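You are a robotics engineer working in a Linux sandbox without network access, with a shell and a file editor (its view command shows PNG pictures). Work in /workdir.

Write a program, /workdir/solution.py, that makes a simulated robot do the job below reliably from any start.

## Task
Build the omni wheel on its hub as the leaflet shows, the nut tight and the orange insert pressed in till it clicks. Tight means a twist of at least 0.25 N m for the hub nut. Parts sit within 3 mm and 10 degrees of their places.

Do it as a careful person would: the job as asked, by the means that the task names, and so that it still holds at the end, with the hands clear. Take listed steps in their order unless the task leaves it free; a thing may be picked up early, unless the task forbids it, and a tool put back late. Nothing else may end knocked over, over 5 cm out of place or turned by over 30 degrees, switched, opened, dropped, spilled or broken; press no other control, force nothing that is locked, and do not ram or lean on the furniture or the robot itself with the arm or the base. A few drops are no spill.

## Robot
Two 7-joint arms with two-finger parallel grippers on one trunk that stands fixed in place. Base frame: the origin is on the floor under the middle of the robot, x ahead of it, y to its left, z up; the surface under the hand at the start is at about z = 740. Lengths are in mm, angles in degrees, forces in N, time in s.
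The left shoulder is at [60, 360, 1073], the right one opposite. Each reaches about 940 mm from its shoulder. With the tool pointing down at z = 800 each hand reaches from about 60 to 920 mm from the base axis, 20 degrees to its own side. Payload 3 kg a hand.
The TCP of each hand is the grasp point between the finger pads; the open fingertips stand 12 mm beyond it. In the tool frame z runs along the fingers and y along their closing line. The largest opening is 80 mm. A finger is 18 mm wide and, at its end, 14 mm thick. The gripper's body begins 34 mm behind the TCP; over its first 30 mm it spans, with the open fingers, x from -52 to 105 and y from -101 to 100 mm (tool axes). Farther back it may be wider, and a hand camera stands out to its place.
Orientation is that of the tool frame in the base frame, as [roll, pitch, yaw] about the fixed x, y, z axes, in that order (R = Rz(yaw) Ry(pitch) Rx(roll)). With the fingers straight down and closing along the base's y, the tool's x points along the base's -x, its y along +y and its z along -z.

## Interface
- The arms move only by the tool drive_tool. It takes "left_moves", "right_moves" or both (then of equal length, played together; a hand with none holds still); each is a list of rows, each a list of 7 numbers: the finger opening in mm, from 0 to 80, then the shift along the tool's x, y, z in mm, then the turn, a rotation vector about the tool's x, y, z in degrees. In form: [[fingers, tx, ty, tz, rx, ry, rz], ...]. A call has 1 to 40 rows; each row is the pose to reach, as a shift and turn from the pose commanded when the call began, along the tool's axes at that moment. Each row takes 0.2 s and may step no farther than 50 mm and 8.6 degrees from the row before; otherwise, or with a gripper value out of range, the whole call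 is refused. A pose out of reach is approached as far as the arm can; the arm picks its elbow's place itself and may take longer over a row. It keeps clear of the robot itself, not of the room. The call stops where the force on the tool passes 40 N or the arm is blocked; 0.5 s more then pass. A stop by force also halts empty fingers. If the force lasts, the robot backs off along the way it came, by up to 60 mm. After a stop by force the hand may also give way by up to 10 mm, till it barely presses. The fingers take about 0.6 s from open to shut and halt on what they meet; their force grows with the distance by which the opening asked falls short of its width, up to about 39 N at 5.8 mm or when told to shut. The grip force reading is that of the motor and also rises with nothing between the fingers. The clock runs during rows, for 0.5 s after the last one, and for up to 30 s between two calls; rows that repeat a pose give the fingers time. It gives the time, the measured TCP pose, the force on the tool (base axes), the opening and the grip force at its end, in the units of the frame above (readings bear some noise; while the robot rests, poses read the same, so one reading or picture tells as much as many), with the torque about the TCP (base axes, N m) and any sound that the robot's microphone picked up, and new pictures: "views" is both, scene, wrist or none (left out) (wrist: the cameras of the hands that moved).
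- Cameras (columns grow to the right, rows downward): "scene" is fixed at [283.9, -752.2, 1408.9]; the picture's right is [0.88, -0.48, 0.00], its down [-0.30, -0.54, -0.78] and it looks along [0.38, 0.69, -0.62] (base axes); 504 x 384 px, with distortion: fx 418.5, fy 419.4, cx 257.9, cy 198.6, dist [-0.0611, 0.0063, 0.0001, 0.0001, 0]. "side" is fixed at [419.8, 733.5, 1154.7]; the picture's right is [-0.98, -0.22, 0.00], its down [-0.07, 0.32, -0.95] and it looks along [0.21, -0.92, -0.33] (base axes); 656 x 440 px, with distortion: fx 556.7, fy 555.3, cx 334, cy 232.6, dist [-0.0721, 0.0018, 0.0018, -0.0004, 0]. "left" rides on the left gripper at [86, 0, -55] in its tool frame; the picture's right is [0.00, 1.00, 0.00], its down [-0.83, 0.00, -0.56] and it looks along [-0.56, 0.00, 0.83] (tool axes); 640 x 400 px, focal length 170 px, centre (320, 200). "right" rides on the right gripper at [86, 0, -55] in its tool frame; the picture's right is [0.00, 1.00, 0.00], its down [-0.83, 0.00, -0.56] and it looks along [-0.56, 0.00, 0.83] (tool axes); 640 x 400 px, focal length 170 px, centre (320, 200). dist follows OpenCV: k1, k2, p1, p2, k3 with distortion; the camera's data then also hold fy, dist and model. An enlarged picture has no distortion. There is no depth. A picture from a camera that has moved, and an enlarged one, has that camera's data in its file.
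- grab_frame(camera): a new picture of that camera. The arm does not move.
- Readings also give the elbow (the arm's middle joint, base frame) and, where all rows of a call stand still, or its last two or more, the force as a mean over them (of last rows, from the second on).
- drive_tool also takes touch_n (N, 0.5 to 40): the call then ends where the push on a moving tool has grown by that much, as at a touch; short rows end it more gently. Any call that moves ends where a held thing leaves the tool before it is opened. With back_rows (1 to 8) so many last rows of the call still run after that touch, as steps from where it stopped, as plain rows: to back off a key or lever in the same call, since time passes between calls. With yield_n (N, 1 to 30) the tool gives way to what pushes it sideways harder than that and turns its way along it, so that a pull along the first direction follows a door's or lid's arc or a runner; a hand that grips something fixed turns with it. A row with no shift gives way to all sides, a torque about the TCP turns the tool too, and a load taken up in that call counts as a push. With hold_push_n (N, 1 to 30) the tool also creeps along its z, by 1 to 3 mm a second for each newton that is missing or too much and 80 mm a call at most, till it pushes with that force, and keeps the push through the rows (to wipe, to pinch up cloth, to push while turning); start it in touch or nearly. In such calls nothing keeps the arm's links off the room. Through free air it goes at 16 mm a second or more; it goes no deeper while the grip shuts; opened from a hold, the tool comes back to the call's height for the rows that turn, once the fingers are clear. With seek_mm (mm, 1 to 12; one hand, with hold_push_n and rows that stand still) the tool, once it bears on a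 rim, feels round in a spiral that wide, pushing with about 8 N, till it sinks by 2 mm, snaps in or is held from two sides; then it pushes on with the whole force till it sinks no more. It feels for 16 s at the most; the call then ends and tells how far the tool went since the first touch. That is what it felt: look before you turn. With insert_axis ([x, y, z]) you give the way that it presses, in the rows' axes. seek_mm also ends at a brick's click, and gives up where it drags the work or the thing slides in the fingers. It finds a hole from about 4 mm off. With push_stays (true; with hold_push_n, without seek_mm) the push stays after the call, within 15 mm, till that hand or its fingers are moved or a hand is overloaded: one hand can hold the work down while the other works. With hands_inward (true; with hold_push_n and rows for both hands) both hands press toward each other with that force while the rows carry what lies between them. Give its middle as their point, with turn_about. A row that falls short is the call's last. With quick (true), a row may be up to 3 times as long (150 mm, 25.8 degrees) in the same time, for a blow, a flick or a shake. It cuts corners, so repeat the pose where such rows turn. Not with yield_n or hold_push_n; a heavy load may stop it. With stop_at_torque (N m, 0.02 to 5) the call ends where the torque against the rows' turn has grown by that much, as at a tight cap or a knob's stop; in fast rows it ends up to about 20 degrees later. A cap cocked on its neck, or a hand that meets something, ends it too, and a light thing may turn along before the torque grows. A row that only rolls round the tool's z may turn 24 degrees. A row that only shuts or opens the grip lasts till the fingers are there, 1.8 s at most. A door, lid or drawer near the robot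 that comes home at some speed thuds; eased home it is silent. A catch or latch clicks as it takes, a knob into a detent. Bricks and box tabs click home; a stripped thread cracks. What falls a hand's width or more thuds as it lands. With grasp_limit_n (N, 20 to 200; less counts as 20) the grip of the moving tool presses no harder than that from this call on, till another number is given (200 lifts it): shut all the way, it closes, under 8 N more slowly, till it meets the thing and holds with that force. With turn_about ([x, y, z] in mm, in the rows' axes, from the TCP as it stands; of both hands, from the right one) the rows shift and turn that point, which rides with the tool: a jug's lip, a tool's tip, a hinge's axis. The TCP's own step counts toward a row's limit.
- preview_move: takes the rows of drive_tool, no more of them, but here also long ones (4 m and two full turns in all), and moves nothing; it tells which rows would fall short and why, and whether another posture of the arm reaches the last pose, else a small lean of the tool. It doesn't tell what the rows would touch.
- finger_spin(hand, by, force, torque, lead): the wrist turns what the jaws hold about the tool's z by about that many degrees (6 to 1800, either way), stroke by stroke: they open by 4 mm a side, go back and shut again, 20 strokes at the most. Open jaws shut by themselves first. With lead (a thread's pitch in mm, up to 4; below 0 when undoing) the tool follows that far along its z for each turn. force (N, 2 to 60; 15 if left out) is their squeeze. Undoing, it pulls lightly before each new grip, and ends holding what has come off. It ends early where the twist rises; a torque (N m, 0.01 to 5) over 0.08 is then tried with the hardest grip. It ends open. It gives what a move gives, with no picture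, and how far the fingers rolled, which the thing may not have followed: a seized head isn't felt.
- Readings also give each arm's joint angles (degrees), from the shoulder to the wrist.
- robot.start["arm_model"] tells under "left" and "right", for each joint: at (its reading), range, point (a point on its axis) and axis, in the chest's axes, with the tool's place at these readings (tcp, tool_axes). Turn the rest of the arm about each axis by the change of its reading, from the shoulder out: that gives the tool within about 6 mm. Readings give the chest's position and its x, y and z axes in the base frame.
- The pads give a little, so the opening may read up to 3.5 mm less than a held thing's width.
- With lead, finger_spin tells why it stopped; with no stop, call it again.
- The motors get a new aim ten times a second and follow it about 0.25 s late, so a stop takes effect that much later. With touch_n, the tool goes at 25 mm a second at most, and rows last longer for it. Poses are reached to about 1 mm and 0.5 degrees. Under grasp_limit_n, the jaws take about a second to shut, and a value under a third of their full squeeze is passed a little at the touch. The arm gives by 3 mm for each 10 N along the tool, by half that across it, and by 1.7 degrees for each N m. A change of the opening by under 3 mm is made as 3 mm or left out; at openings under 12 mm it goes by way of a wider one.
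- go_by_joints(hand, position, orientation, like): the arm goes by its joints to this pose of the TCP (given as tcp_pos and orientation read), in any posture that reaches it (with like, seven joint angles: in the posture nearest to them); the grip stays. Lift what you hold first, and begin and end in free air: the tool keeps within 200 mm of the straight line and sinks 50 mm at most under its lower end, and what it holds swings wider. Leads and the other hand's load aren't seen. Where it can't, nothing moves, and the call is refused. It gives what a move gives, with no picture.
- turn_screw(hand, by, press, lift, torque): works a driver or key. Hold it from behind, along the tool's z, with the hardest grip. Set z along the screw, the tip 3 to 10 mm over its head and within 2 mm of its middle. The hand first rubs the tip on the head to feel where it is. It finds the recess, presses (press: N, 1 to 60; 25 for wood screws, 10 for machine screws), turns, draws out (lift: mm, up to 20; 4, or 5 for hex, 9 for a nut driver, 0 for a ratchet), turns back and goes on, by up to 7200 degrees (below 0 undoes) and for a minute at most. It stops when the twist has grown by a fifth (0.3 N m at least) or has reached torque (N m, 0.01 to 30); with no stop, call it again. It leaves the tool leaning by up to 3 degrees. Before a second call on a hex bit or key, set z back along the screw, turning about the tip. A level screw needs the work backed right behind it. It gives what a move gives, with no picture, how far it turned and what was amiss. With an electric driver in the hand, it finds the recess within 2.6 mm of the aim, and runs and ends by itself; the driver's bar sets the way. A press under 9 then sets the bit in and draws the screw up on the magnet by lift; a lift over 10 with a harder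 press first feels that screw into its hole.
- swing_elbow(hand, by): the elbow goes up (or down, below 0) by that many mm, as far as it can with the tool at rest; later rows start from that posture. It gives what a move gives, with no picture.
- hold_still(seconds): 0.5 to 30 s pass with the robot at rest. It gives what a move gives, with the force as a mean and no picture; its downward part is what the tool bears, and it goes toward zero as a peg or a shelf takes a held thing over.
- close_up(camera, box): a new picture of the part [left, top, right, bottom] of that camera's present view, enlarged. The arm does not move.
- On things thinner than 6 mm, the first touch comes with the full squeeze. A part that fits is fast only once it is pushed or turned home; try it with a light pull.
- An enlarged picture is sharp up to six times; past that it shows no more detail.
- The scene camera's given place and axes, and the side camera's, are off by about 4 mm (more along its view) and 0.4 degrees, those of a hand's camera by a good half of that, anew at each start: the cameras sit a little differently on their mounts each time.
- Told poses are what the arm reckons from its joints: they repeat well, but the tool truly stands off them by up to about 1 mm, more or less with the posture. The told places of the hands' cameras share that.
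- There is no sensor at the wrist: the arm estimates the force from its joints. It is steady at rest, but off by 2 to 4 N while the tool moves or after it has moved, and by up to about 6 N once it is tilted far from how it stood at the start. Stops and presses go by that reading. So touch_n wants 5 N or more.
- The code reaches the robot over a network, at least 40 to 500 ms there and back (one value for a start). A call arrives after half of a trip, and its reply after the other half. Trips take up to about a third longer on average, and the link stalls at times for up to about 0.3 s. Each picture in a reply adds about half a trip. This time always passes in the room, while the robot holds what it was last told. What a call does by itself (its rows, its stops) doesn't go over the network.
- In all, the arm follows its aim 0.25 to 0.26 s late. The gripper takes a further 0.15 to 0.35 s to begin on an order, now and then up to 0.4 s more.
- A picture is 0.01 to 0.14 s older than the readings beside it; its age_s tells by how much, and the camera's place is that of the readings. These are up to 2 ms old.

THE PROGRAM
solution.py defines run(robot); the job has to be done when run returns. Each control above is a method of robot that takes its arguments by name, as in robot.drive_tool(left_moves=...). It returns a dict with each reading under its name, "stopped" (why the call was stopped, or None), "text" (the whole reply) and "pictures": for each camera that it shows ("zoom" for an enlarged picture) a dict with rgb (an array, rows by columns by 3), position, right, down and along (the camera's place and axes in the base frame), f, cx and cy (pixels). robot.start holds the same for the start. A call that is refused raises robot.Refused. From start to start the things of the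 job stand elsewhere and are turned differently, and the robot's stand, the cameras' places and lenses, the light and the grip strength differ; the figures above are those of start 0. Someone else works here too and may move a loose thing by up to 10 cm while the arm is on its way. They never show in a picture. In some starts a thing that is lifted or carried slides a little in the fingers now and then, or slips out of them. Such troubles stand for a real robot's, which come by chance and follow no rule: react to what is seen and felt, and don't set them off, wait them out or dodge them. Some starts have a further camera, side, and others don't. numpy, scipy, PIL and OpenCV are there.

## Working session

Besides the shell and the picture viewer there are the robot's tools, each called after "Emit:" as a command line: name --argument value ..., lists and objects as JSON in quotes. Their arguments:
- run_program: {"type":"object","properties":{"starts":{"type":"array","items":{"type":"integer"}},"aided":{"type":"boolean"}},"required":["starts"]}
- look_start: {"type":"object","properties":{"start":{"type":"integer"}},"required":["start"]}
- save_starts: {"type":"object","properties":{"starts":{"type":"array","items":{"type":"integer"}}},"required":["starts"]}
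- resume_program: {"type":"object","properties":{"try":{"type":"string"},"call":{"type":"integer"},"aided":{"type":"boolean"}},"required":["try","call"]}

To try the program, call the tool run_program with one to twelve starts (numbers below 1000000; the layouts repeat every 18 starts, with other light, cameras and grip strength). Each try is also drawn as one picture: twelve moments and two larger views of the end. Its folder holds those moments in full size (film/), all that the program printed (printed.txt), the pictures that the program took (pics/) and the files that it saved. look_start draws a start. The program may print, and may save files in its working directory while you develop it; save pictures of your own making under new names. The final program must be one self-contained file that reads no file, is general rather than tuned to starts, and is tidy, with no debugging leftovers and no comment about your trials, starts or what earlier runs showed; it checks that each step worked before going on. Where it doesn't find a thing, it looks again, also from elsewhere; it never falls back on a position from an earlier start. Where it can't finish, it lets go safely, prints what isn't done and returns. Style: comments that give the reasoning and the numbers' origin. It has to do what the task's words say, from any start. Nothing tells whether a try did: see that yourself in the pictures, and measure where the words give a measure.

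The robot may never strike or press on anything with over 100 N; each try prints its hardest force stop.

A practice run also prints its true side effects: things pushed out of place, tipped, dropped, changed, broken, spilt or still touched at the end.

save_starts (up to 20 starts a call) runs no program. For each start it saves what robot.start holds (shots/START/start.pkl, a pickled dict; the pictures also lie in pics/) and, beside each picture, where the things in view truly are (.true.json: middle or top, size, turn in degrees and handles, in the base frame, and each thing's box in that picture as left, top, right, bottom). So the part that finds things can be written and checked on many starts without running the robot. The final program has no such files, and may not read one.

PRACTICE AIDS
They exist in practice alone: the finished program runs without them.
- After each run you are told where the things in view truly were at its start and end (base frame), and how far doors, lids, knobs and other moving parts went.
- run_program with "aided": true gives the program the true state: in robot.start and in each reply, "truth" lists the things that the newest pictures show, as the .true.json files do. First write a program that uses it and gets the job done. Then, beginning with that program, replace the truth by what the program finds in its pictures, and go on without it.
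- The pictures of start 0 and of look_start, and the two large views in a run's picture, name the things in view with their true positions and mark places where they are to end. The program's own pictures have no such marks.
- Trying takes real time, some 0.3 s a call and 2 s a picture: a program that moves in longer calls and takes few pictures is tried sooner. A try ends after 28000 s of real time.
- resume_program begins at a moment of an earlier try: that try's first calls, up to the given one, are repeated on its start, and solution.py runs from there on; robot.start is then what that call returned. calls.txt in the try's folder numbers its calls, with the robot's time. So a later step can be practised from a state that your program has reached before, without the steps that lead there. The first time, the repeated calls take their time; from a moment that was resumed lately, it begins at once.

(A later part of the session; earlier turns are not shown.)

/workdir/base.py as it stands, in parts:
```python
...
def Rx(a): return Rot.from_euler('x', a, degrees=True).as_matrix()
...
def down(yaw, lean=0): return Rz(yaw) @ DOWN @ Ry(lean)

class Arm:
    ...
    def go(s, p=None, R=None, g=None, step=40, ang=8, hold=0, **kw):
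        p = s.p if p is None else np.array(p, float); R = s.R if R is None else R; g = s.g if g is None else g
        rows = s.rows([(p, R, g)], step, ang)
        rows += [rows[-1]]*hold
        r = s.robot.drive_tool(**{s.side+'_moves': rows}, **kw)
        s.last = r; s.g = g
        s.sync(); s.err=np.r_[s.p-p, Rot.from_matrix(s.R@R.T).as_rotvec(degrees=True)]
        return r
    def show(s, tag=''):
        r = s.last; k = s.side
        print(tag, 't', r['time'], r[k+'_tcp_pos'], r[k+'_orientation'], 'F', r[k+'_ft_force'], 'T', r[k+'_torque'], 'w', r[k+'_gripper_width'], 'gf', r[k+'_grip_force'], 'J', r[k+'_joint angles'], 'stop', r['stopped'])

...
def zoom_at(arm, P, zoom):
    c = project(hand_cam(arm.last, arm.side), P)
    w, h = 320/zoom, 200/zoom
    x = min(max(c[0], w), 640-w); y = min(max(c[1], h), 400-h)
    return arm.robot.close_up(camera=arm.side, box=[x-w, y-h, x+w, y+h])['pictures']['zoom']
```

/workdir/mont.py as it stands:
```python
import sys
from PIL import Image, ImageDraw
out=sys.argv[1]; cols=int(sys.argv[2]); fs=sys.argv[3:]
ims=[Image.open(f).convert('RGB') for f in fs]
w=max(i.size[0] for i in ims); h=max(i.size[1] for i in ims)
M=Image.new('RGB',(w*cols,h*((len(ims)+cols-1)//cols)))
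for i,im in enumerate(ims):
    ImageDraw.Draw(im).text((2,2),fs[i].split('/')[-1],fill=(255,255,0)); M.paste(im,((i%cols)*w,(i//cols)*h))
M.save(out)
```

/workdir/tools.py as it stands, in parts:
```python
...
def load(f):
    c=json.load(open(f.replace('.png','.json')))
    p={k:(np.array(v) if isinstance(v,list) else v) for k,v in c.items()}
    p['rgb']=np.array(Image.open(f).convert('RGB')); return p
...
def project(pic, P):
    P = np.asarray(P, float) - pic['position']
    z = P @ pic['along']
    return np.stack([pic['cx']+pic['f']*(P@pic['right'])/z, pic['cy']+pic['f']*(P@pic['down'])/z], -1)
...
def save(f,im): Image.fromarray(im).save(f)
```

```bash
cd /workdir && d=$(ls -d runs/* | tail -1); cat $d/printed.txt | cut -c1-600
```

```text
zero
[0. 0. 0.] [-0.5 -0.1  0. ] [-0.09  0.05 -0.2 ] [0.0, -0.1, -0.4] 3.2
[0. 0. 0.] [-0.5 -0.1  0. ] [-0.09  0.05 -0.2 ] [0.0, -0.2, -0.4] 4.0
[0. 0. 0.] [-0.5 -0.1  0. ] [-0.09  0.05 -0.2 ] [0.1, -0.1, -0.4] 4.8
x .2
[0.2 0.  0. ] [ 0.3 -0.7 -0.1] [-0.09  0.05 -0.2 ] [-1.0, -0.7, -0.4] 5.5
[0.4 0.  0. ] [ 0.1 -0.6 -0.2] [-0.09  0.05 -0.2 ] [-1.0, -0.7, -0.4] 6.3
[0.6 0.  0. ] [-0.1 -0.6 -0.1] [-0.09  0.05 -0.2 ] [-1.0, -0.7, -0.4] 7.1
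[0.8 0.  0. ] [-0.3 -0.6 -0.1] [-0.09  0.05 -0.2 ] [-0.9, -0.8, -0.4] 7.9
[1. 0. 0.] [-0.5 -0.6 -0.1] [-0.09  0.05 -0.2 ] [-0.9, -0.8, -0.3] 8.7
[1.2 0.  0. ] [ 0.2 -1.1 -0.2] [-0.09  0.05 -0.2 ] [-0.9, 0.3, -1.1] 9.5
[1.4 0.  0. ] [ 0.6 -0.2 -0.1] [-0.09  0.05 -0.2 ] [-0.1, -0.3, -0.6] 10.3
[1.6 0.  0. ] [ 0.4 -0.2 -0.1] [-0.09  0.05 -0.2 ] [-0.1, -0.3, -0.5] 11.1
[1.8 0.  0. ] [ 0.2 -0.2 -0.1] [-0.09  0.05 -0.2 ] [0.0, -0.2, -0.6] 11.9
[2. 0. 0.] [ 0.7 -0.9 -0.3] [-0.09  0.05 -0.2 ] [-0.9, -0.3, -0.7] 12.7
x -.2
[1.8 0.  0. ] [ 0.9 -0.9 -0.3] [-0.09  0.05 -0.2 ] [-0.9, -0.3, -0.7] 13.4
[1.6 0.  0. ] [ 0.4 -0.3 -0.4] [-0.09  0.05 -0.2 ] [-0.9, -0.8, -1.0] 14.2
[1.4 0.  0. ] [ 0.6 -0.3 -0.3] [-0.09  0.05 -0.2 ] [-0.9, -0.8, -0.9] 15.0
[1.2 0.  0. ] [ 0.8 -0.3 -0.3] [-0.09  0.05 -0.2 ] [-0.9, -0.7, -0.9] 15.9
[1. 0. 0.] [ 1.  -0.4 -0.3] [-0.09  0.05 -0.2 ] [-1.0, -0.7, -0.9] 16.7
[0.8 0.  0. ] [-0.6 -0.7 -0.4] [-0.09  0.05 -0.2 ] [0.5, -0.7, -1.4] 17.4
[0.6 0.  0. ] [-0.3 -0.7 -0.4] [-0.09  0.05 -0.2 ] [0.4, -0.8, -1.3] 18.2
[0.4 0.  0. ] [-0.2 -0.7 -0.4] [-0.09  0.05 -0.2 ] [0.4, -0.7, -1.3] 19.0
[0.2 0.  0. ] [ 0.1 -0.7 -0.3] [-0.09  0.05 -0.2 ] [0.5, -0.9, -1.4] 19.8
[0. 0. 0.] [ 0.2 -0.7 -0.4] [-0.09  0.05 -0.2 ] [0.4, -0.9, -1.3] 20.6
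y .2
[0.  0.2 0. ] [ 0.2 -0.9 -0.4] [-0.09  0.05 -0.2 ] [0.5, -0.8, -1.3] 21.4
[0.  0.4 0. ] [-0.6 -0.6 -0.2] [-0.09  0.05 -0.2 ] [0.1, -0.5, -1.1] 22.2
[0.  0.6 0. ] [-0.3 -0.3 -0.2] [-0.09  0.05 -0.2 ] [0.1, 0.2, -1.2] 22.9
[0.  0.8 0. ] [-0.1 -0.8  0.1] [-0.09  0.05 -0.2 ] [0.1, 0.3, -1.1] 23.7
[0. 1. 0.] [-0.1 -1.   0. ] [-0.09  0.05 -0.2 ] [0.2, 0.2, -1.1] 24.5
[0.  1.2 0. ] [ 0.5 -0.3 -0.2] [-0.09  0.05 -0.2 ] [-0.5, -0.3, -1.1] 25.3
[0.  1.4 0. ] [ 0.5 -0.7 -0.1] [-0.09  0.05 -0.2 ] [-0.4, -0.4, -1.1] 26.1
[0.  1.6 0. ] [ 0.5 -0.9 -0.1] [-0.09  0.05 -0.2 ] [-0.4, -0.4, -1.1] 26.9
z -2
[ 0.   1.6 -2. ] [ 0.7 -0.5 -0.3] [-0.09  0.05 -0.2 ] [-0.2, 0.5, -0.2] 27.6
[ 0.   1.6 -4. ] [ 0.5 -0.6 -0.1] [-0.09  0.05 -0.2 ] [0.0, 1.0, 0.1] 28.4
[ 0.   1.6 -6. ] [ 0.4 -0.6  0. ] [-0.09  0.05 -0.2 ] [0.3, 1.7, -0.2] 29.2
[ 0.   1.6 -8. ] [ 0.6 -0.4  0. ] [-0.09  0.05 -0.2 ] [-0.4, 1.6, 0.6] 30.0
[  0.    1.6 -10. ] [ 0.7 -0.6 -0.1] [-0.09  0.05 -0.2 ] [-0.2, 1.9, 1.0] 30.8
[  0.    1.6 -12. ] [ 0.6 -0.6 -0.2] [-0.09  0.05 -0.2 ] [0.1, 0.8, 0.9] 31.5
[  0.    1.6 -14. ] [ 0.5 -0.7 -0.3] [-0.09  0.05 -0.2 ] [0.4, 0.8, 0.9] 32.3
[  0.    1.6 -16. ] [ 0.5 -0.6 -0.1] [-0.09  0.05 -0.2 ] [0.4, 1.7, 0.8] 33.1
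up/down
[ 0.   1.6 -1. ] [ 0.4 -0.1 -0.6] [-0.09  0.05 -0.2 ] [0.1, -0.2, -1.7] 34.1
[  0.    1.6 -16. ] [ 1.  -0.3  0.2] [-0.09  0.05 -0.2 ] [-2.1, -0.1, 0.6] 35.5
[ 0.   1.6 -1. ] [-0.  -0.6 -0.5] [-0.09  0.05 -0.2 ] [-0.2, -0.2, -0.8] 36.5
[  0.    1.6 -16. ] [ 0.5 -0.5 -0.2] [-0.09  0.05 -0.2 ] [-0.5, -0.1, 1.0] 37.8
[ 0.   1.6 -1. ] [ 0.3 -0.4 -0.1] [-0.09  0.05 -0.2 ] [-0.7, -0.3, -2.2] 38.8
[  0.    1.6 -16. ] [ 1.  -0.4  0.4] [-0.09  0.05 -0.2 ] [0.3, 0.5, 0.9] 40.2
[ 0.   1.6 -1. ] [ 0.7 -0.3 -0.4] [-0.09  0.05 -0.2 ] [-1.2, -0.8, -1.6] 41.2
[  0.    1.6 -16. ] [ 0.2 -0.2  0.1] [-0.09  0.05 -0.2 ] [-0.8, -0.2, -1.0] 42.6
up/down hold
[ 0.   1.6 -1. ] [ 0.4  0.2 -0.1] [-0.09  0.05 -0.2 ] [-0.2, 1.1, -2.4] 45.2
[  0.    1.6 -16. ] [ 0.9 -0.1  0.3] [-0.09  0.05 -0.2 ] [0.1, 0.2, -0.1] 48.1
[ 0.   1.6 -1. ] [ 0.8 -0.8 -0.6] [-0.09  0.05 -0.2 ] [-0.2, 0.6, -2.6] 50.7
[  0.    1.6 -16. ] [ 0.3 -0.6  0.1] [-0.09  0.05 -0.2 ] [-0.2, 0.7, 0.9] 53.7
[ 0.   1.6 -1. ] [ 0.6 -0.5 -0.3] [-0.09  0.05 -0.2 ] [-0.6, 2.1, -2.6] 56.3
[  0.    1.6 -16. ] [ 0.8 -0.6  0. ] [-0.09  0.05 -0.2 ] [-0.4, -1.2, -0.3] 59.3
[ 0.   1.6 -1. ] [ 0.4 -0.5 -0.3] [-0.09  0.05 -0.2 ] [0.0, 0.3, -2.2] 61.9
[  0.    1.6 -16. ] [ 0.4 -0.4  0.3] [-0.09  0.05 -0.2 ] [-0.2, 0.0, 0.8] 64.9
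up/down slow
[ 0.   1.6 -1. ] [ 0.4 -0.5 -0.2] [-0.09  0.05 -0.2 ] [0.6, 0.3, -3.4] 71.5
[  0.    1.6 -16. ] [ 0.8 -0.5  0.3] [-0.09  0.05 -0.2 ] [0.1, 0.1, 1.3] 78.0
[ 0.   1.6 -1. ] [ 0.5 -0.5 -0.3] [-0.09  0.05 -0.2 ] [0.3, 0.0, -3.2] 84.6
[  0.    1.6 -16. ] [ 0.9 -0.5 -0.4] [-0.09  0.05 -0.2 ] [0.6, 0.0, 0.4] 91.2
[ 0.   1.6 -1. ] [ 0.9 -0.1  0.1] [-0.09  0.05 -0.2 ] [-0.2, 0.5, -2.5] 97.8
[  0.    1.6 -16. ] [ 0.5 -0.3  0.3] [-0.09  0.05 -0.2 ] [-1.4, -1.3, 0.3] 104.4
```

```bash
cd /workdir && cat base.py > solution.py && cat >> solution.py <<'EOF'
np.set_printoptions(precision=2, suppress=True, linewidth=150)
def run(robot):
    A = Arm(robot,'right'); L = Arm(robot,'left')
    L.go([400,480,1050])
    C=np.array([540,-134,750.]); R=down(78)
    A.go(C+[0,0,90],R,g=34); A.go(C+[0,0,90],R); zoom_at(A,C,6)
    A.go(C+[0,0,7],R,step=20); A.go(C+[0,0,7],R); A.show(); zoom_at(A,C,5)
    A.go(g=0); A.show('closed'); zoom_at(A,C,5)
    A.go(C+[0,0,110]); A.show(); zoom_at(A,A.p+A.R@[0,0,7],5)
    S=np.array([688,-88.9-51.7,773.5]); R=Rx(22)@down(0)
    T=S-R@[0,0,7]
    A.go(T+[0,0,85],R); A.go(T+[0,0,14],R,step=20); A.go(T+[0,0,14],R); A.show('hover')
    zoom_at(A,S+[0,25,0],2.5); zoom_at(A,S+[0,0,7],5)
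    for dx in (0,-.6,.6,-1.2,1.2,-1.8,1.8):
        P=T+[dx,0,12]
        for i in range(5):
            A.go(P,R)
            if abs(A.err[0])<.25 and abs(A.err[1])<.6: break
        p0=A.p.copy()
        r=A.go(A.p-[0,0,15],step=1.5,touch_n=5); print(dx,p0-T,'->',A.p-T,r['stopped'],r['right_ft_force'],r['right_gripper_width'])
        zoom_at(A,S,5)
        A.go(P,R)
    A.go(T+[0,0,12],R);A.go(T+[0,0,12],R);A.go(T+[0,0,1],R,step=1.5,touch_n=5)
    A.go(g=26,hold=2); A.show('open'); zoom_at(A,S,5)
    A.go(A.p+[0,0,30]); zoom_at(A,S,5)
    A.go(A.p+[0,0,50]); zoom_at(A,S,5)
EOF
```

```text
(no output)
```

Emit:
run_program --starts '[0]'

```text
start 0: the program ran to its end; ended at 57 s after 63 calls; force stops 0; side effects: none; picture: runs/007_start0/film.png
truly, at the start (base frame, mm): white middle plate middle [757.0, 72.0, 755.0], turned 104.0 degrees; blue top plate middle [766.0, -336.0, 749.0], turned -170.0 degrees; red roller middle [810.0, -124.0, 750.0], turned 154.0 degrees; red roller middle [638.0, 201.0, 750.0], turned -120.0 degrees; red roller middle [486.0, -174.0, 750.0], turned 107.0 degrees; red roller middle [595.0, -51.0, 750.0], turned -11.0 degrees; red roller middle [553.0, -44.0, 750.0], turned -81.0 degrees; red roller middle [540.0, -134.0, 750.0], turned -12.0 degrees; red roller middle [380.0, -25.0, 750.0], turned 75.0 degrees; red roller middle [752.0, -190.0, 750.0], turned 132.0 degrees; red roller middle [453.0, -9.0, 750.0], turned 72.0 degrees; red roller middle [551.0, -303.0, 750.0], turned -10.0 degrees; red roller middle [588.0, -130.0, 750.0], turned -15.0 degrees; red roller middle [446.0, -345.0, 750.0], turned -56.0 degrees; hub nut middle [518.0, -298.0, 745.0], turned -81.0 degrees; orange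 hub insert middle [813.0, -63.0, 749.0], turned -60.0 degrees
truly, at the end (base frame, mm): white middle plate middle [757.0, 72.0, 755.0], turned 104.0 degrees; blue top plate middle [766.0, -336.0, 749.0], turned -170.0 degrees; red roller middle [810.0, -124.0, 750.0], turned 154.0 degrees; red roller middle [638.0, 201.0, 750.0], turned -120.0 degrees; red roller middle [486.0, -174.0, 750.0], turned 107.0 degrees; red roller middle [595.0, -51.0, 750.0], turned -11.0 degrees; red roller middle [553.0, -44.0, 750.0], turned -81.0 degrees; red roller middle [690.0, -140.0, 776.0], turned -98.0 degrees; red roller middle [380.0, -25.0, 750.0], turned 75.0 degrees; red roller middle [752.0, -190.0, 750.0], turned 132.0 degrees; red roller middle [453.0, -9.0, 750.0], turned 72.0 degrees; red roller middle [551.0, -303.0, 750.0], turned -10.0 degrees; red roller middle [588.0, -130.0, 750.0], turned -15.0 degrees; red roller middle [446.0, -345.0, 750.0], turned -56.0 degrees; hub nut middle [518.0, -298.0, 745.0], turned -81.0 degrees; orange hub insert middle [813.0, -63.0, 749.0], turned -60.0 degrees
 t 9.5 [540.1, -133.6, 757.5] [179.9, 0.0, -102.1] F [-0.4, -0.3, -0.3] T [-0.06, -0.11, 0.03] w 34.0 gf 0.0 J [14.8, 32.2, 8.8, 128.3, -13.3, 20.4, -43.2] stop None
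closed t 10.8 [540.0, -133.7, 757.4] [-179.7, -0.2, -102.1] F [0.9, -0.3, 0.1] T [-0.04, 0.0, -0.01] w 18.2 gf 39.1 J [15.4, 32.1, 8.2, 128.5, -13.8, 20.0, -42.6] stop None
 t 12.1 [540.7, -134.3, 859.7] [-179.7, -0.2, -102.1] F [0.0, 0.7, 0.0] T [-0.06, -0.09, -0.04] w 18.1 gf 39.0 J [11.2, 17.6, 13.5, 131.3, -8.3, 31.7, -46.7] stop None
hover t 17.3 [687.7, -143.3, 794.3] [158.3, 0.2, 180.0] F [-1.9, -0.7, -1.1] T [-0.02, -0.23, -0.12] w 18.1 gf 38.9 J [5.8, 42.0, 11.6, 103.3, 25.5, 32.2, -7.3] stop None
0 [ 0.    0.02 11.71] -> [ 0.3  -0.38  7.71] stopped in row 5 (right hand): the force on the tool changed by as much as was asked; the commanded pose now lies on the row's line, as far along as the tool got [-0.9, -0.7, 1.5] 18.1
-0.6 [-1.1   0.22 12.81] -> [-0.9   0.12  8.11] stopped in row 6 (right hand): the force on the tool changed by as much as was asked; the commanded pose now lies on the row's line, as far along as the tool got [0.8, -1.3, 1.0] 18.1
0.6 [ 0.7   0.12 12.41] -> [ 0.9  -0.08  7.81] stopped in row 6 (right hand): the force on the tool changed by as much as was asked; the commanded pose now lies on the row's line, as far along as the tool got [-1.2, 0.6, 0.6] 18.1
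-1.2 [-1.4   0.32 13.01] -> [-1.    0.22  8.11] stopped in row 6 (right hand): the force on the tool changed by as much as was asked; the commanded pose now lies on the row's line, as far along as the tool got [-0.8, 0.5, 1.8] 18.1
1.2 [ 1.1   0.32 12.51] -> [0.6  0.52 8.21] stopped in row 4 (right hand): the force on the tool changed by as much as was asked; the commanded pose now lies on the row's line, as far along as the tool got [-0.7, -0.4, 0.7] 18.1
-1.8 [-1.9  -0.38 12.41] -> [-1.6  -0.68  8.11] stopped in row 5 (right hand): the force on the tool changed by as much as was asked; the commanded pose now lies on the row's line, as far along as the tool got [-0.8, -0.2, 0.4] 18.1
1.8 [ 1.8   0.12 12.21] -> [ 2.2  -0.08  1.11] stopped in row 10 (right hand): the force on the tool changed by as much as was asked; the commanded pose now lies on the row's line, as far along as the tool got [-1.7, -0.3, -1.2] 18.1
open t 55.0 [687.9, -143.5, 788.1] [158.1, 0.0, -179.9] F [-0.2, -0.5, -1.3] T [0.1, 0.01, 0.13] w 26.0 gf 0.1 J [5.4, 42.9, 11.9, 102.8, 25.3, 32.1, -7.5] stop None
```

```bash
cd /workdir && d=$(ls -d runs/* | tail -1); cat $d/printed.txt | cut -c1-400; python3 mont.py w/a.png 3 $(ls $d/pics/*.png | tail -n +5)
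```

```text
 t 9.5 [540.1, -133.6, 757.5] [179.9, 0.0, -102.1] F [-0.4, -0.3, -0.3] T [-0.06, -0.11, 0.03] w 34.0 gf 0.0 J [14.8, 32.2, 8.8, 128.3, -13.3, 20.4, -43.2] stop None
closed t 10.8 [540.0, -133.7, 757.4] [-179.7, -0.2, -102.1] F [0.9, -0.3, 0.1] T [-0.04, 0.0, -0.01] w 18.2 gf 39.1 J [15.4, 32.1, 8.2, 128.5, -13.8, 20.0, -42.6] stop None
 t 12.1 [540.7, -134.3, 859.7] [-179.7, -0.2, -102.1] F [0.0, 0.7, 0.0] T [-0.06, -0.09, -0.04] w 18.1 gf 39.0 J [11.2, 17.6, 13.5, 131.3, -8.3, 31.7, -46.7] stop None
hover t 17.3 [687.7, -143.3, 794.3] [158.3, 0.2, 180.0] F [-1.9, -0.7, -1.1] T [-0.02, -0.23, -0.12] w 18.1 gf 38.9 J [5.8, 42.0, 11.6, 103.3, 25.5, 32.2, -7.3] stop None
0 [ 0.    0.02 11.71] -> [ 0.3  -0.38  7.71] stopped in row 5 (right hand): the force on the tool changed by as much as was asked; the commanded pose now lies on the row's line, as far along as the tool got [-0.9, -0.7, 1.5] 18.1
-0.6 [-1.1   0.22 12.81] -> [-0.9   0.12  8.11] stopped in row 6 (right hand): the force on the tool changed by as much as was asked; the commanded pose now lies on the row's line, as far along as the tool got [0.8, -1.3, 1.0] 18.1
0.6 [ 0.7   0.12 12.41] -> [ 0.9  -0.08  7.81] stopped in row 6 (right hand): the force on the tool changed by as much as was asked; the commanded pose now lies on the row's line, as far along as the tool got [-1.2, 0.6, 0.6] 18.1
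-1.2 [-1.4   0.32 13.01] -> [-1.    0.22  8.11] stopped in row 6 (right hand): the force on the tool changed by as much as was asked; the commanded pose now lies on the row's line, as far along as the tool got [-0.8, 0.5, 1.8] 18.1
1.2 [ 1.1   0.32 12.51] -> [0.6  0.52 8.21] stopped in row 4 (right hand): the force on the tool changed by as much as was asked; the commanded pose now lies on the row's line, as far along as the tool got [-0.7, -0.4, 0.7] 18.1
-1.8 [-1.9  -0.38 12.41] -> [-1.6  -0.68  8.11] stopped in row 5 (right hand): the force on the tool changed by as much as was asked; the commanded pose now lies on the row's line, as far along as the tool got [-0.8, -0.2, 0.4] 18.1
1.8 [ 1.8   0.12 12.21] -> [ 2.2  -0.08  1.11] stopped in row 10 (right hand): the force on the tool changed by as much as was asked; the commanded pose now lies on the row's line, as far along as the tool got [-1.7, -0.3, -1.2] 18.1
open t 55.0 [687.9, -143.5, 788.1] [158.1, 0.0, -179.9] F [-0.2, -0.5, -1.3] T [0.1, 0.01, 0.13] w 26.0 gf 0.1 J [5.4, 42.9, 11.9, 102.8, 25.3, 32.1, -7.5] stop None
```

View /workdir/w/a.png

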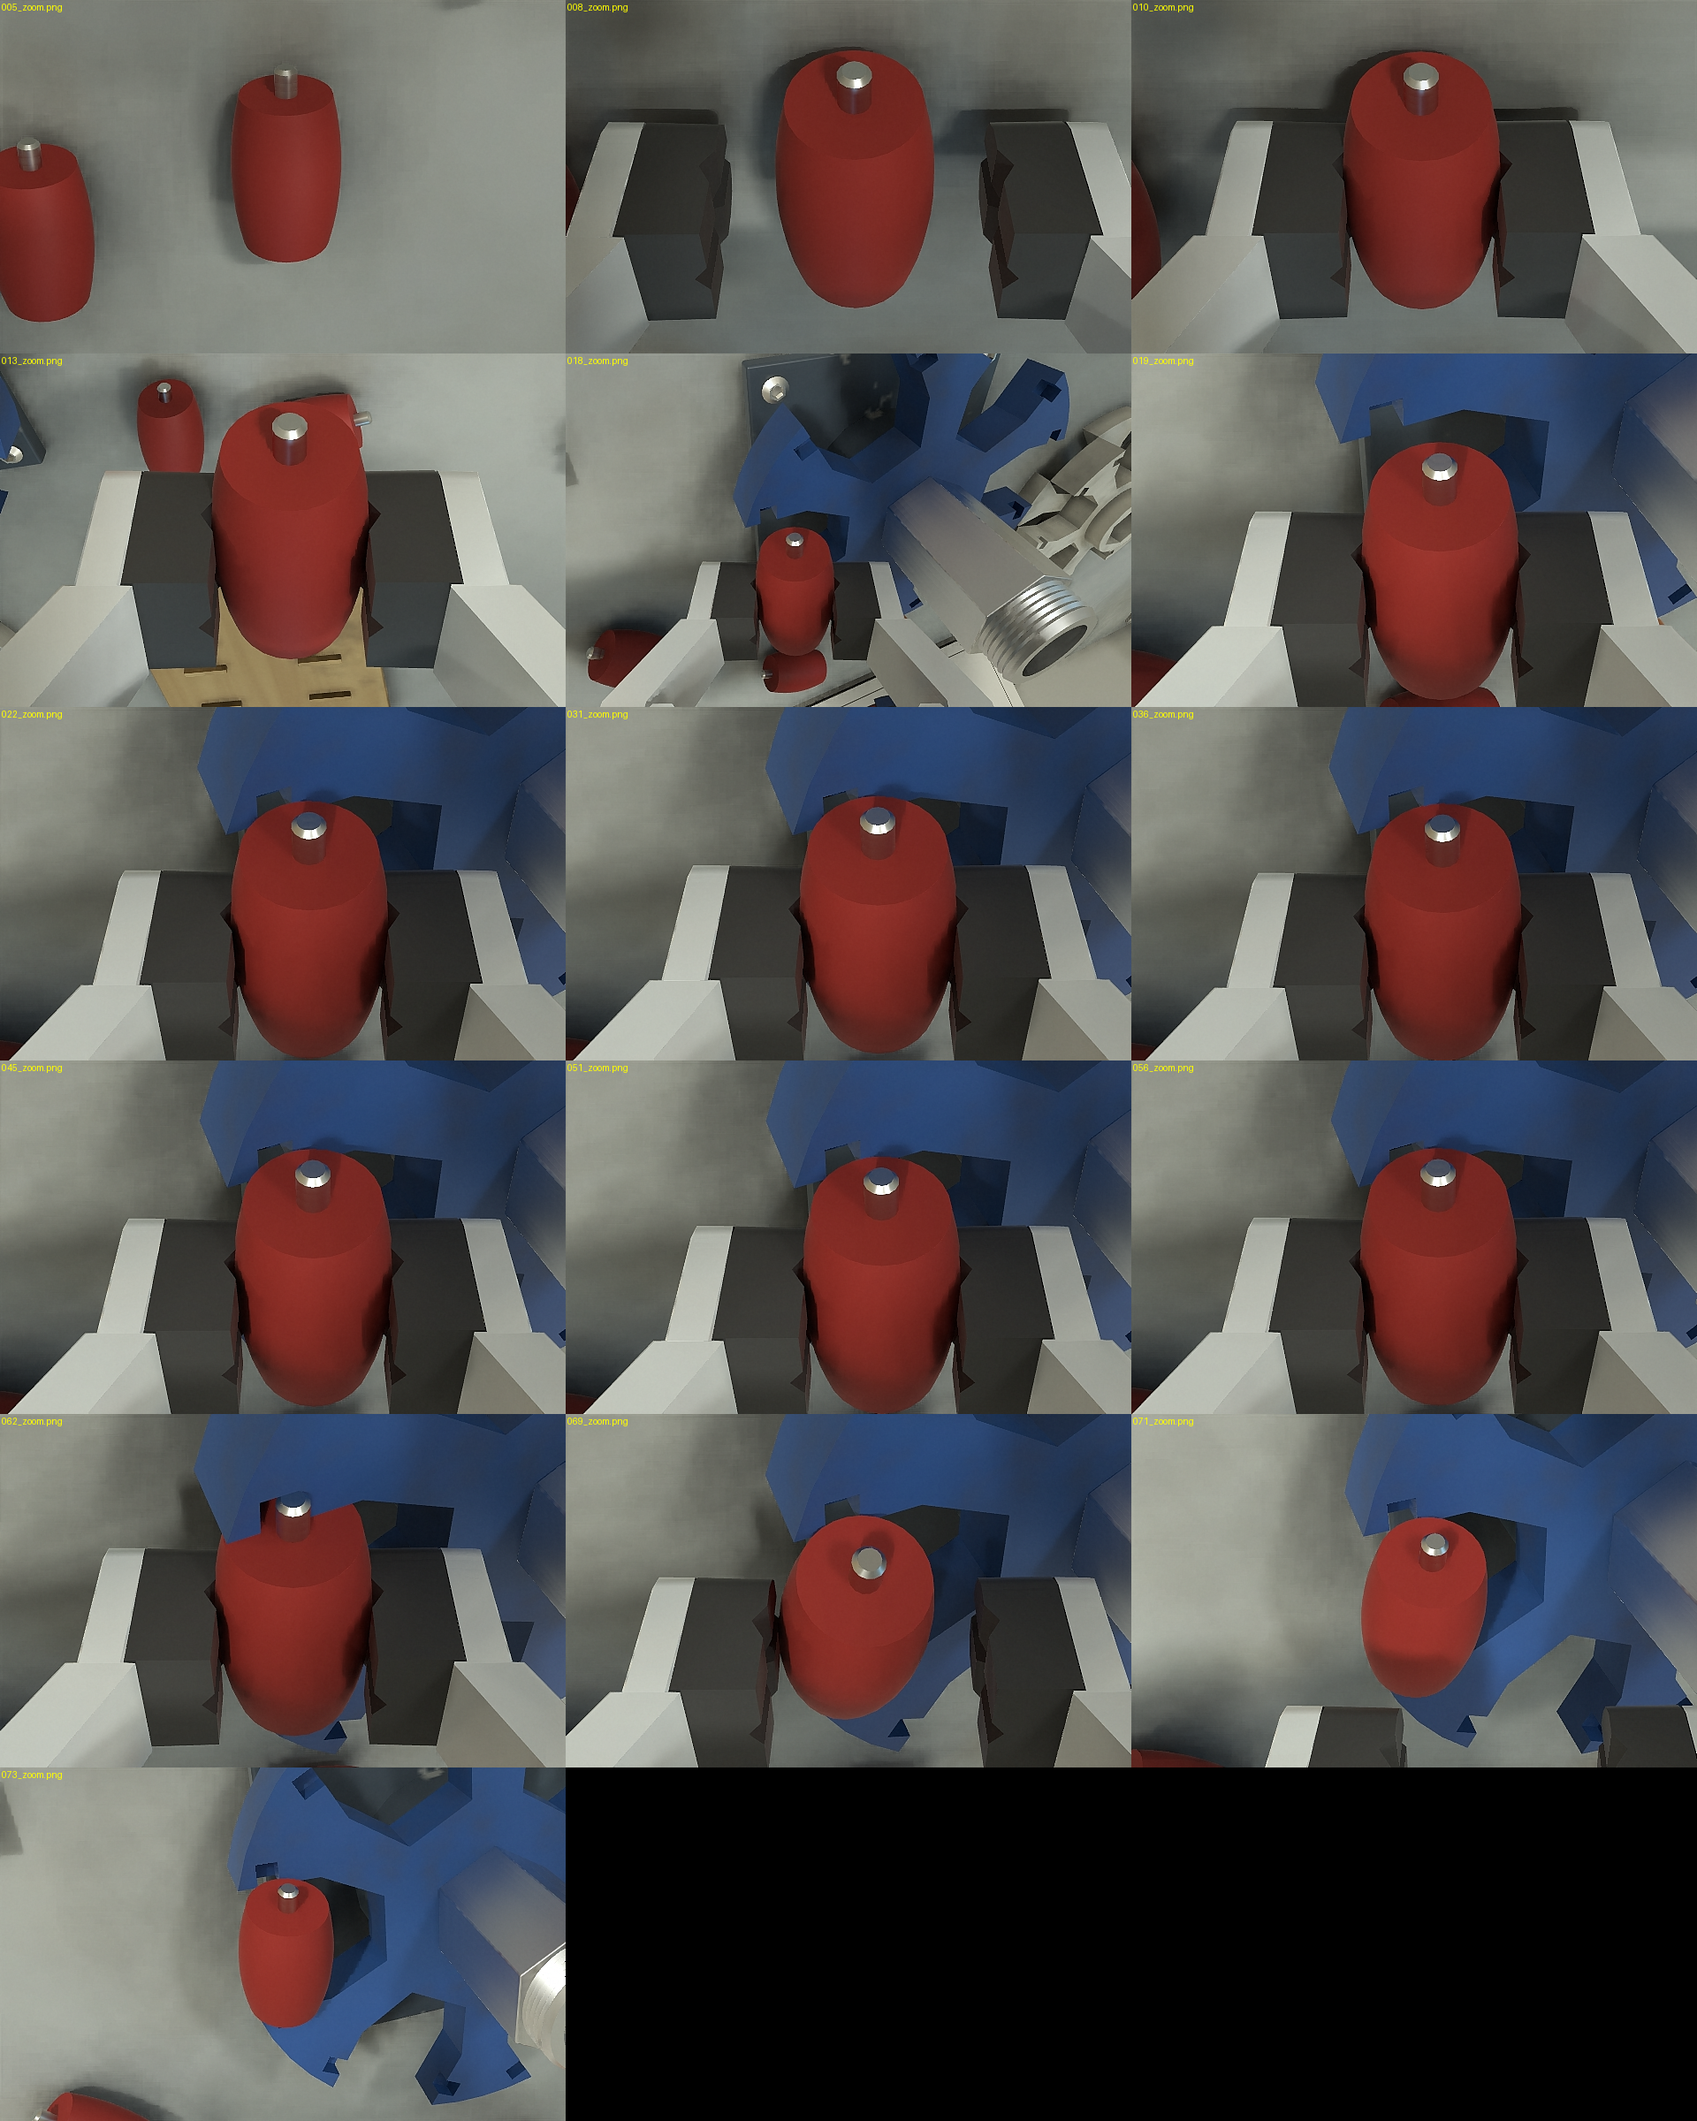

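```bash
mkdir -p /workdir/src && cd /workdir && cat > meas.py <<'EOF'
# offline metrology: bundle adjustment of shape + hand-eye from edge matches
from tools import *
from scipy.spatial.transform import Rotation as Rot
from scipy.optimize import least_squares
from scipy.ndimage import map_coordinates, gaussian_filter1d
def fix(c,he):
    M=np.c_[c['right'],c['down'],c['along']]; U,_,Vt=np.linalg.svd(M); M=U@Vt
    M2=M@Rot.from_rotvec(he[3:],degrees=True).as_matrix()
    return dict(c,position=c['position']+M@he[:3],right=M2[:,0],down=M2[:,1],along=M2[:,2])
def star(R,h,rk,ri,hi):
    """ccw outline samples: pts, outward normals, segment ids"""
    xo=np.sqrt(R*R-h*h); P=[];N=[];ID=[]
    segs=[((xo,-h),(rk,-h),14,1),((rk,-h),(ri,-hi),10,2),((ri,-hi),(ri,hi),10,3),((ri,hi),(rk,h),10,2),((rk,h),(xo,h),14,1)]
    for a,b,n,i in segs:
        a=np.array(a);b=np.array(b);t=np.linspace(.1,.9,n)[:,None]; d=(b-a)/np.linalg.norm(b-a)
        P+=list(a+(b-a)*t);N+=[[d[1],-d[0]]]*n;ID+=[i]*n
    a0=np.arcsin(h/R)
    for a in np.linspace(a0+.02,np.pi/3-a0-.02,20): P.append([R*np.cos(a),R*np.sin(a)]);N.append([np.cos(a),np.sin(a)]);ID.append(0)
    P=np.array(P);N=np.array(N);o=[];m=[]
    for k in range(6):
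        r=Rot.from_euler('z',60*k,degrees=True).as_matrix()[:2,:2];o.append(P@r.T);m.append(N@r.T)
    return np.vstack(o),np.vstack(m),np.tile(ID,6)
def match(F,uv,n,w,signed=True):
    ks=np.arange(-w-2,w+2.01,.5); t=np.c_[-n[:,1],n[:,0]]
    prof=0
    for s in (-1,0,1):
        q=uv[:,None]+ks[None,:,None]*n[:,None]+s*t[:,None]-.5
        prof=prof+map_coordinates(F,[q[...,1],q[...,0]],order=1,mode='nearest')/3
    g=-gaussian_filter1d(prof,1.6,axis=1,order=1)*2
    if not signed: g=abs(g)
    k=g[:,4:-4].argmax(1)+4; i=np.arange(len(k)); a,b,c=g[i,k-1],g[i,k],g[i,k+1]
    off=ks[k]+.5*np.clip(.5*(a-c)/(a-2*b+c-1e-9),-1,1)
    ok=(b>=a)&(b>=c)&(uv>4).all(1)&(uv[:,0]<F.shape[1]-4)&(uv[:,1]<F.shape[0]-4)
    return off,b*ok
def solve(pics,model,x,free,feat,thr,ws=(14,8,4,3,2),prior=None,signed=True,draw=None):
    x=dict(x)
    for w in ws:
        M=[]
        for c in pics:
            cc,P,N,sel=model(x,c,None)
            uv=project(cc,P); n=project(cc,P+.01*N[0])-uv; tt=project(cc,P+.01*N[1])-uv
            nn=np.c_[tt[:,1],-tt[:,0]]; nn/=np.linalg.norm(nn,axis=1)[:,None]; nn*=np.sign((nn*n).sum(1))[:,None]
            off,g=match(feat(c),uv,nn,w,signed); ok=g>thr
            M.append((c,sel,ok,(uv+off[:,None]*nn)[ok],nn[ok]))
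        def res(v):
            y=dict(x,**dict(zip(free,v))); r=[]
            for c,sel,ok,q,nn in M:
                cc,P,_,_=model(y,c,sel); r.append(((project(cc,P)[ok]-q)*nn).sum(1))
            if prior: r.append([(y[k]-m)/s*.3 for k,(m,s) in prior.items()])
            return np.concatenate(r)
        s=least_squares(res,[x[k] for k in free],loss='cauchy',f_scale=max(.3,w/6)); x.update(zip(free,s.x))
    print('n',[m[2].sum() for m in M],'med',np.median(abs(s.fun)).round(3),{k:round(float(x[k]),3) for k in free})
    if draw:
        ims=[]
        for c,sel,ok,q,nn in M:
            cc,P,_,_=model(x,c,sel); im=c['rgb'].copy()
            for u,o in zip(project(cc,P),ok): cv2.circle(im,(int(u[0]),int(u[1])),1,(0,255,0) if o else (255,0,255),-1)
            ims.append(cv2.resize(im,(640,400)))
        while len(ims)%3: ims.append(ims[0]*0)
        save(draw,np.vstack([np.hstack(ims[i:i+3]) for i in range(0,len(ims),3)]))
    return x
HE=['a','b','c','d','e','f']
def he(x): return np.array([x[k] for k in HE])
def starmodel(x,c,sel):
    cc=fix(c,he(x)); p,n,i=star(x['R'],x['h'],x['rk'],x['ri'],x['hi'])
    r=Rot.from_euler('z',x['yaw'],degrees=True).as_matrix()[:2,:2]
    notch=(i==1)&(abs(np.sqrt(np.maximum((p*p).sum(1)-x['h']**2,0))-51.7)<3.5)
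    k=c.get('tag','')
    p=p@r.T+[x['x']+x.get('dx'+k,0),x['y']+x.get('dy'+k,0)];n=n@r.T
    if sel is None:
        facing=((cc['position'][:2]-p)*n).sum(1)>0; sel=(facing,~(notch&~facing))
    facing,keep=sel
    P=np.c_[p,x['z']+x.get('dz'+k,0)-facing*x['t']]; N=np.c_[n,0*n[:,0]]; T=np.c_[-n[:,1],n[:,0],0*n[:,0]]
    return cc,P[keep],(N[keep],T[keep]),sel
blue=lambda c:c['rgb'][...,2].astype(float)-c['rgb'][...,0]
red=lambda c:c['rgb'][...,0].astype(float)-c['rgb'][...,1]
EOF
python3 - <<'EOF'
from meas import *
d='runs/003_start0/pics/'
pics=[load(f) for f in sorted(glob.glob(d+'*zoom.png'))[:8]]+[load('runs/004_start0/pics/034_zoom.png')]
x=dict(x=688,y=-88.9,z=776,yaw=30,R=60.2,h=15.4,rk=41,ri=27,hi=8.4,t=10,**{k:0 for k in HE})
pr={k:(0,3) for k in 'abc'}|{k:(0,.3) for k in 'def'}
x=solve(pics,starmodel,x,['x','y','z','yaw']+HE,blue,4,prior=pr)
x=solve(pics,starmodel,x,list(x),blue,4,ws=(4,3,2,2),prior=pr,draw='w/a.png')
json.dump(x,open('w/x0.json','w'))
for p in pics: solve([p],starmodel,x,['x','y','z','yaw'],blue,4,ws=(3,2))
p=load('runs/007_start0/pics/018_zoom.png'); solve([p],starmodel,x,['x','y','z','yaw'],blue,4,ws=(8,4,3,2))
d='runs/004_start0/pics/'
pics=[load(d+'014_zoom.png'),load(d+'016_zoom.png')]
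y=dict(x,x=766,y=-336,z=750,yaw=10)
def m2(x,c,sel):
    cc,P,(N,T),s=starmodel(x,c,sel); return cc,P,(N,T),s
y=solve(pics,m2,y,['x','y','z','yaw'],blue,4,ws=(25,14,8,4))
y=solve(pics,m2,y,['x','y','z','yaw','R','h','rk','t'],blue,4,ws=(4,3,2),draw='w/b.png')
EOF
```

```text
n [np.int64(380), np.int64(79), np.int64(81), np.int64(150), np.int64(137), np.int64(240), np.int64(233), np.int64(249), np.int64(178)] med 0.404 {'x': 690.691, 'y': -89.656, 'z': 804.043, 'yaw': 30.017, 'a': -0.639, 'b': 17.86, 'c': -21.391, 'd': 0.004, 'e': -0.067, 'f': 0.143}
n [np.int64(385), np.int64(86), np.int64(84), np.int64(152), np.int64(145), np.int64(338), np.int64(335), np.int64(339), np.int64(184)] med 0.169 {'x': 690.692, 'y': -89.718, 'z': 814.312, 'yaw': 30.002, 'R': 60.287, 'h': 15.652, 'rk': 40.965, 'ri': 26.977, 'hi': 8.46, 't': 12.97, 'a': -0.534, 'b': 23.557, 'c': -30.013, 'd': -0.021, 'e': -0.114, 'f': 0.131}
n [np.int64(390)] med 0.097 {'x': 690.485, 'y': -89.69, 'z': 813.971, 'yaw': 30.008}
n [np.int64(86)] med 0.093 {'x': 690.697, 'y': -89.728, 'z': 814.325, 'yaw': 30.011}
n [np.int64(84)] med 0.105 {'x': 690.642, 'y': -89.683, 'z': 814.269, 'yaw': 29.974}
n [np.int64(152)] med 0.072 {'x': 690.717, 'y': -89.745, 'z': 814.253, 'yaw': 30.009}
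n [np.int64(145)] med 0.068 {'x': 690.721, 'y': -89.714, 'z': 814.261, 'yaw': 30.01}
n [np.int64(338)] med 0.076 {'x': 690.709, 'y': -89.617, 'z': 814.446, 'yaw': 30.009}
n [np.int64(335)] med 0.072 {'x': 690.695, 'y': -89.748, 'z': 814.263, 'yaw': 30.014}
n [np.int64(339)] med 0.076 {'x': 690.661, 'y': -89.76, 'z': 814.252, 'yaw': 29.988}
n [np.int64(186)] med 0.04 {'x': 690.696, 'y': -89.74, 'z': 814.177, 'yaw': 30.0}
n [np.int64(12)] med 0.289 {'x': 693.467, 'y': -87.32, 'z': 812.518, 'yaw': 31.14}
n [np.int64(15), np.int64(73)] med 1.663 {'x': 756.01, 'y': -337.145, 'z': 762.776, 'yaw': 8.478}
n [np.int64(10), np.int64(50)] med 0.752 {'x': 755.882, 'y': -336.941, 'z': 763.304, 'yaw': 8.612, 'R': 59.708, 'h': 14.455, 'rk': 41.904, 't': 10.444}
```

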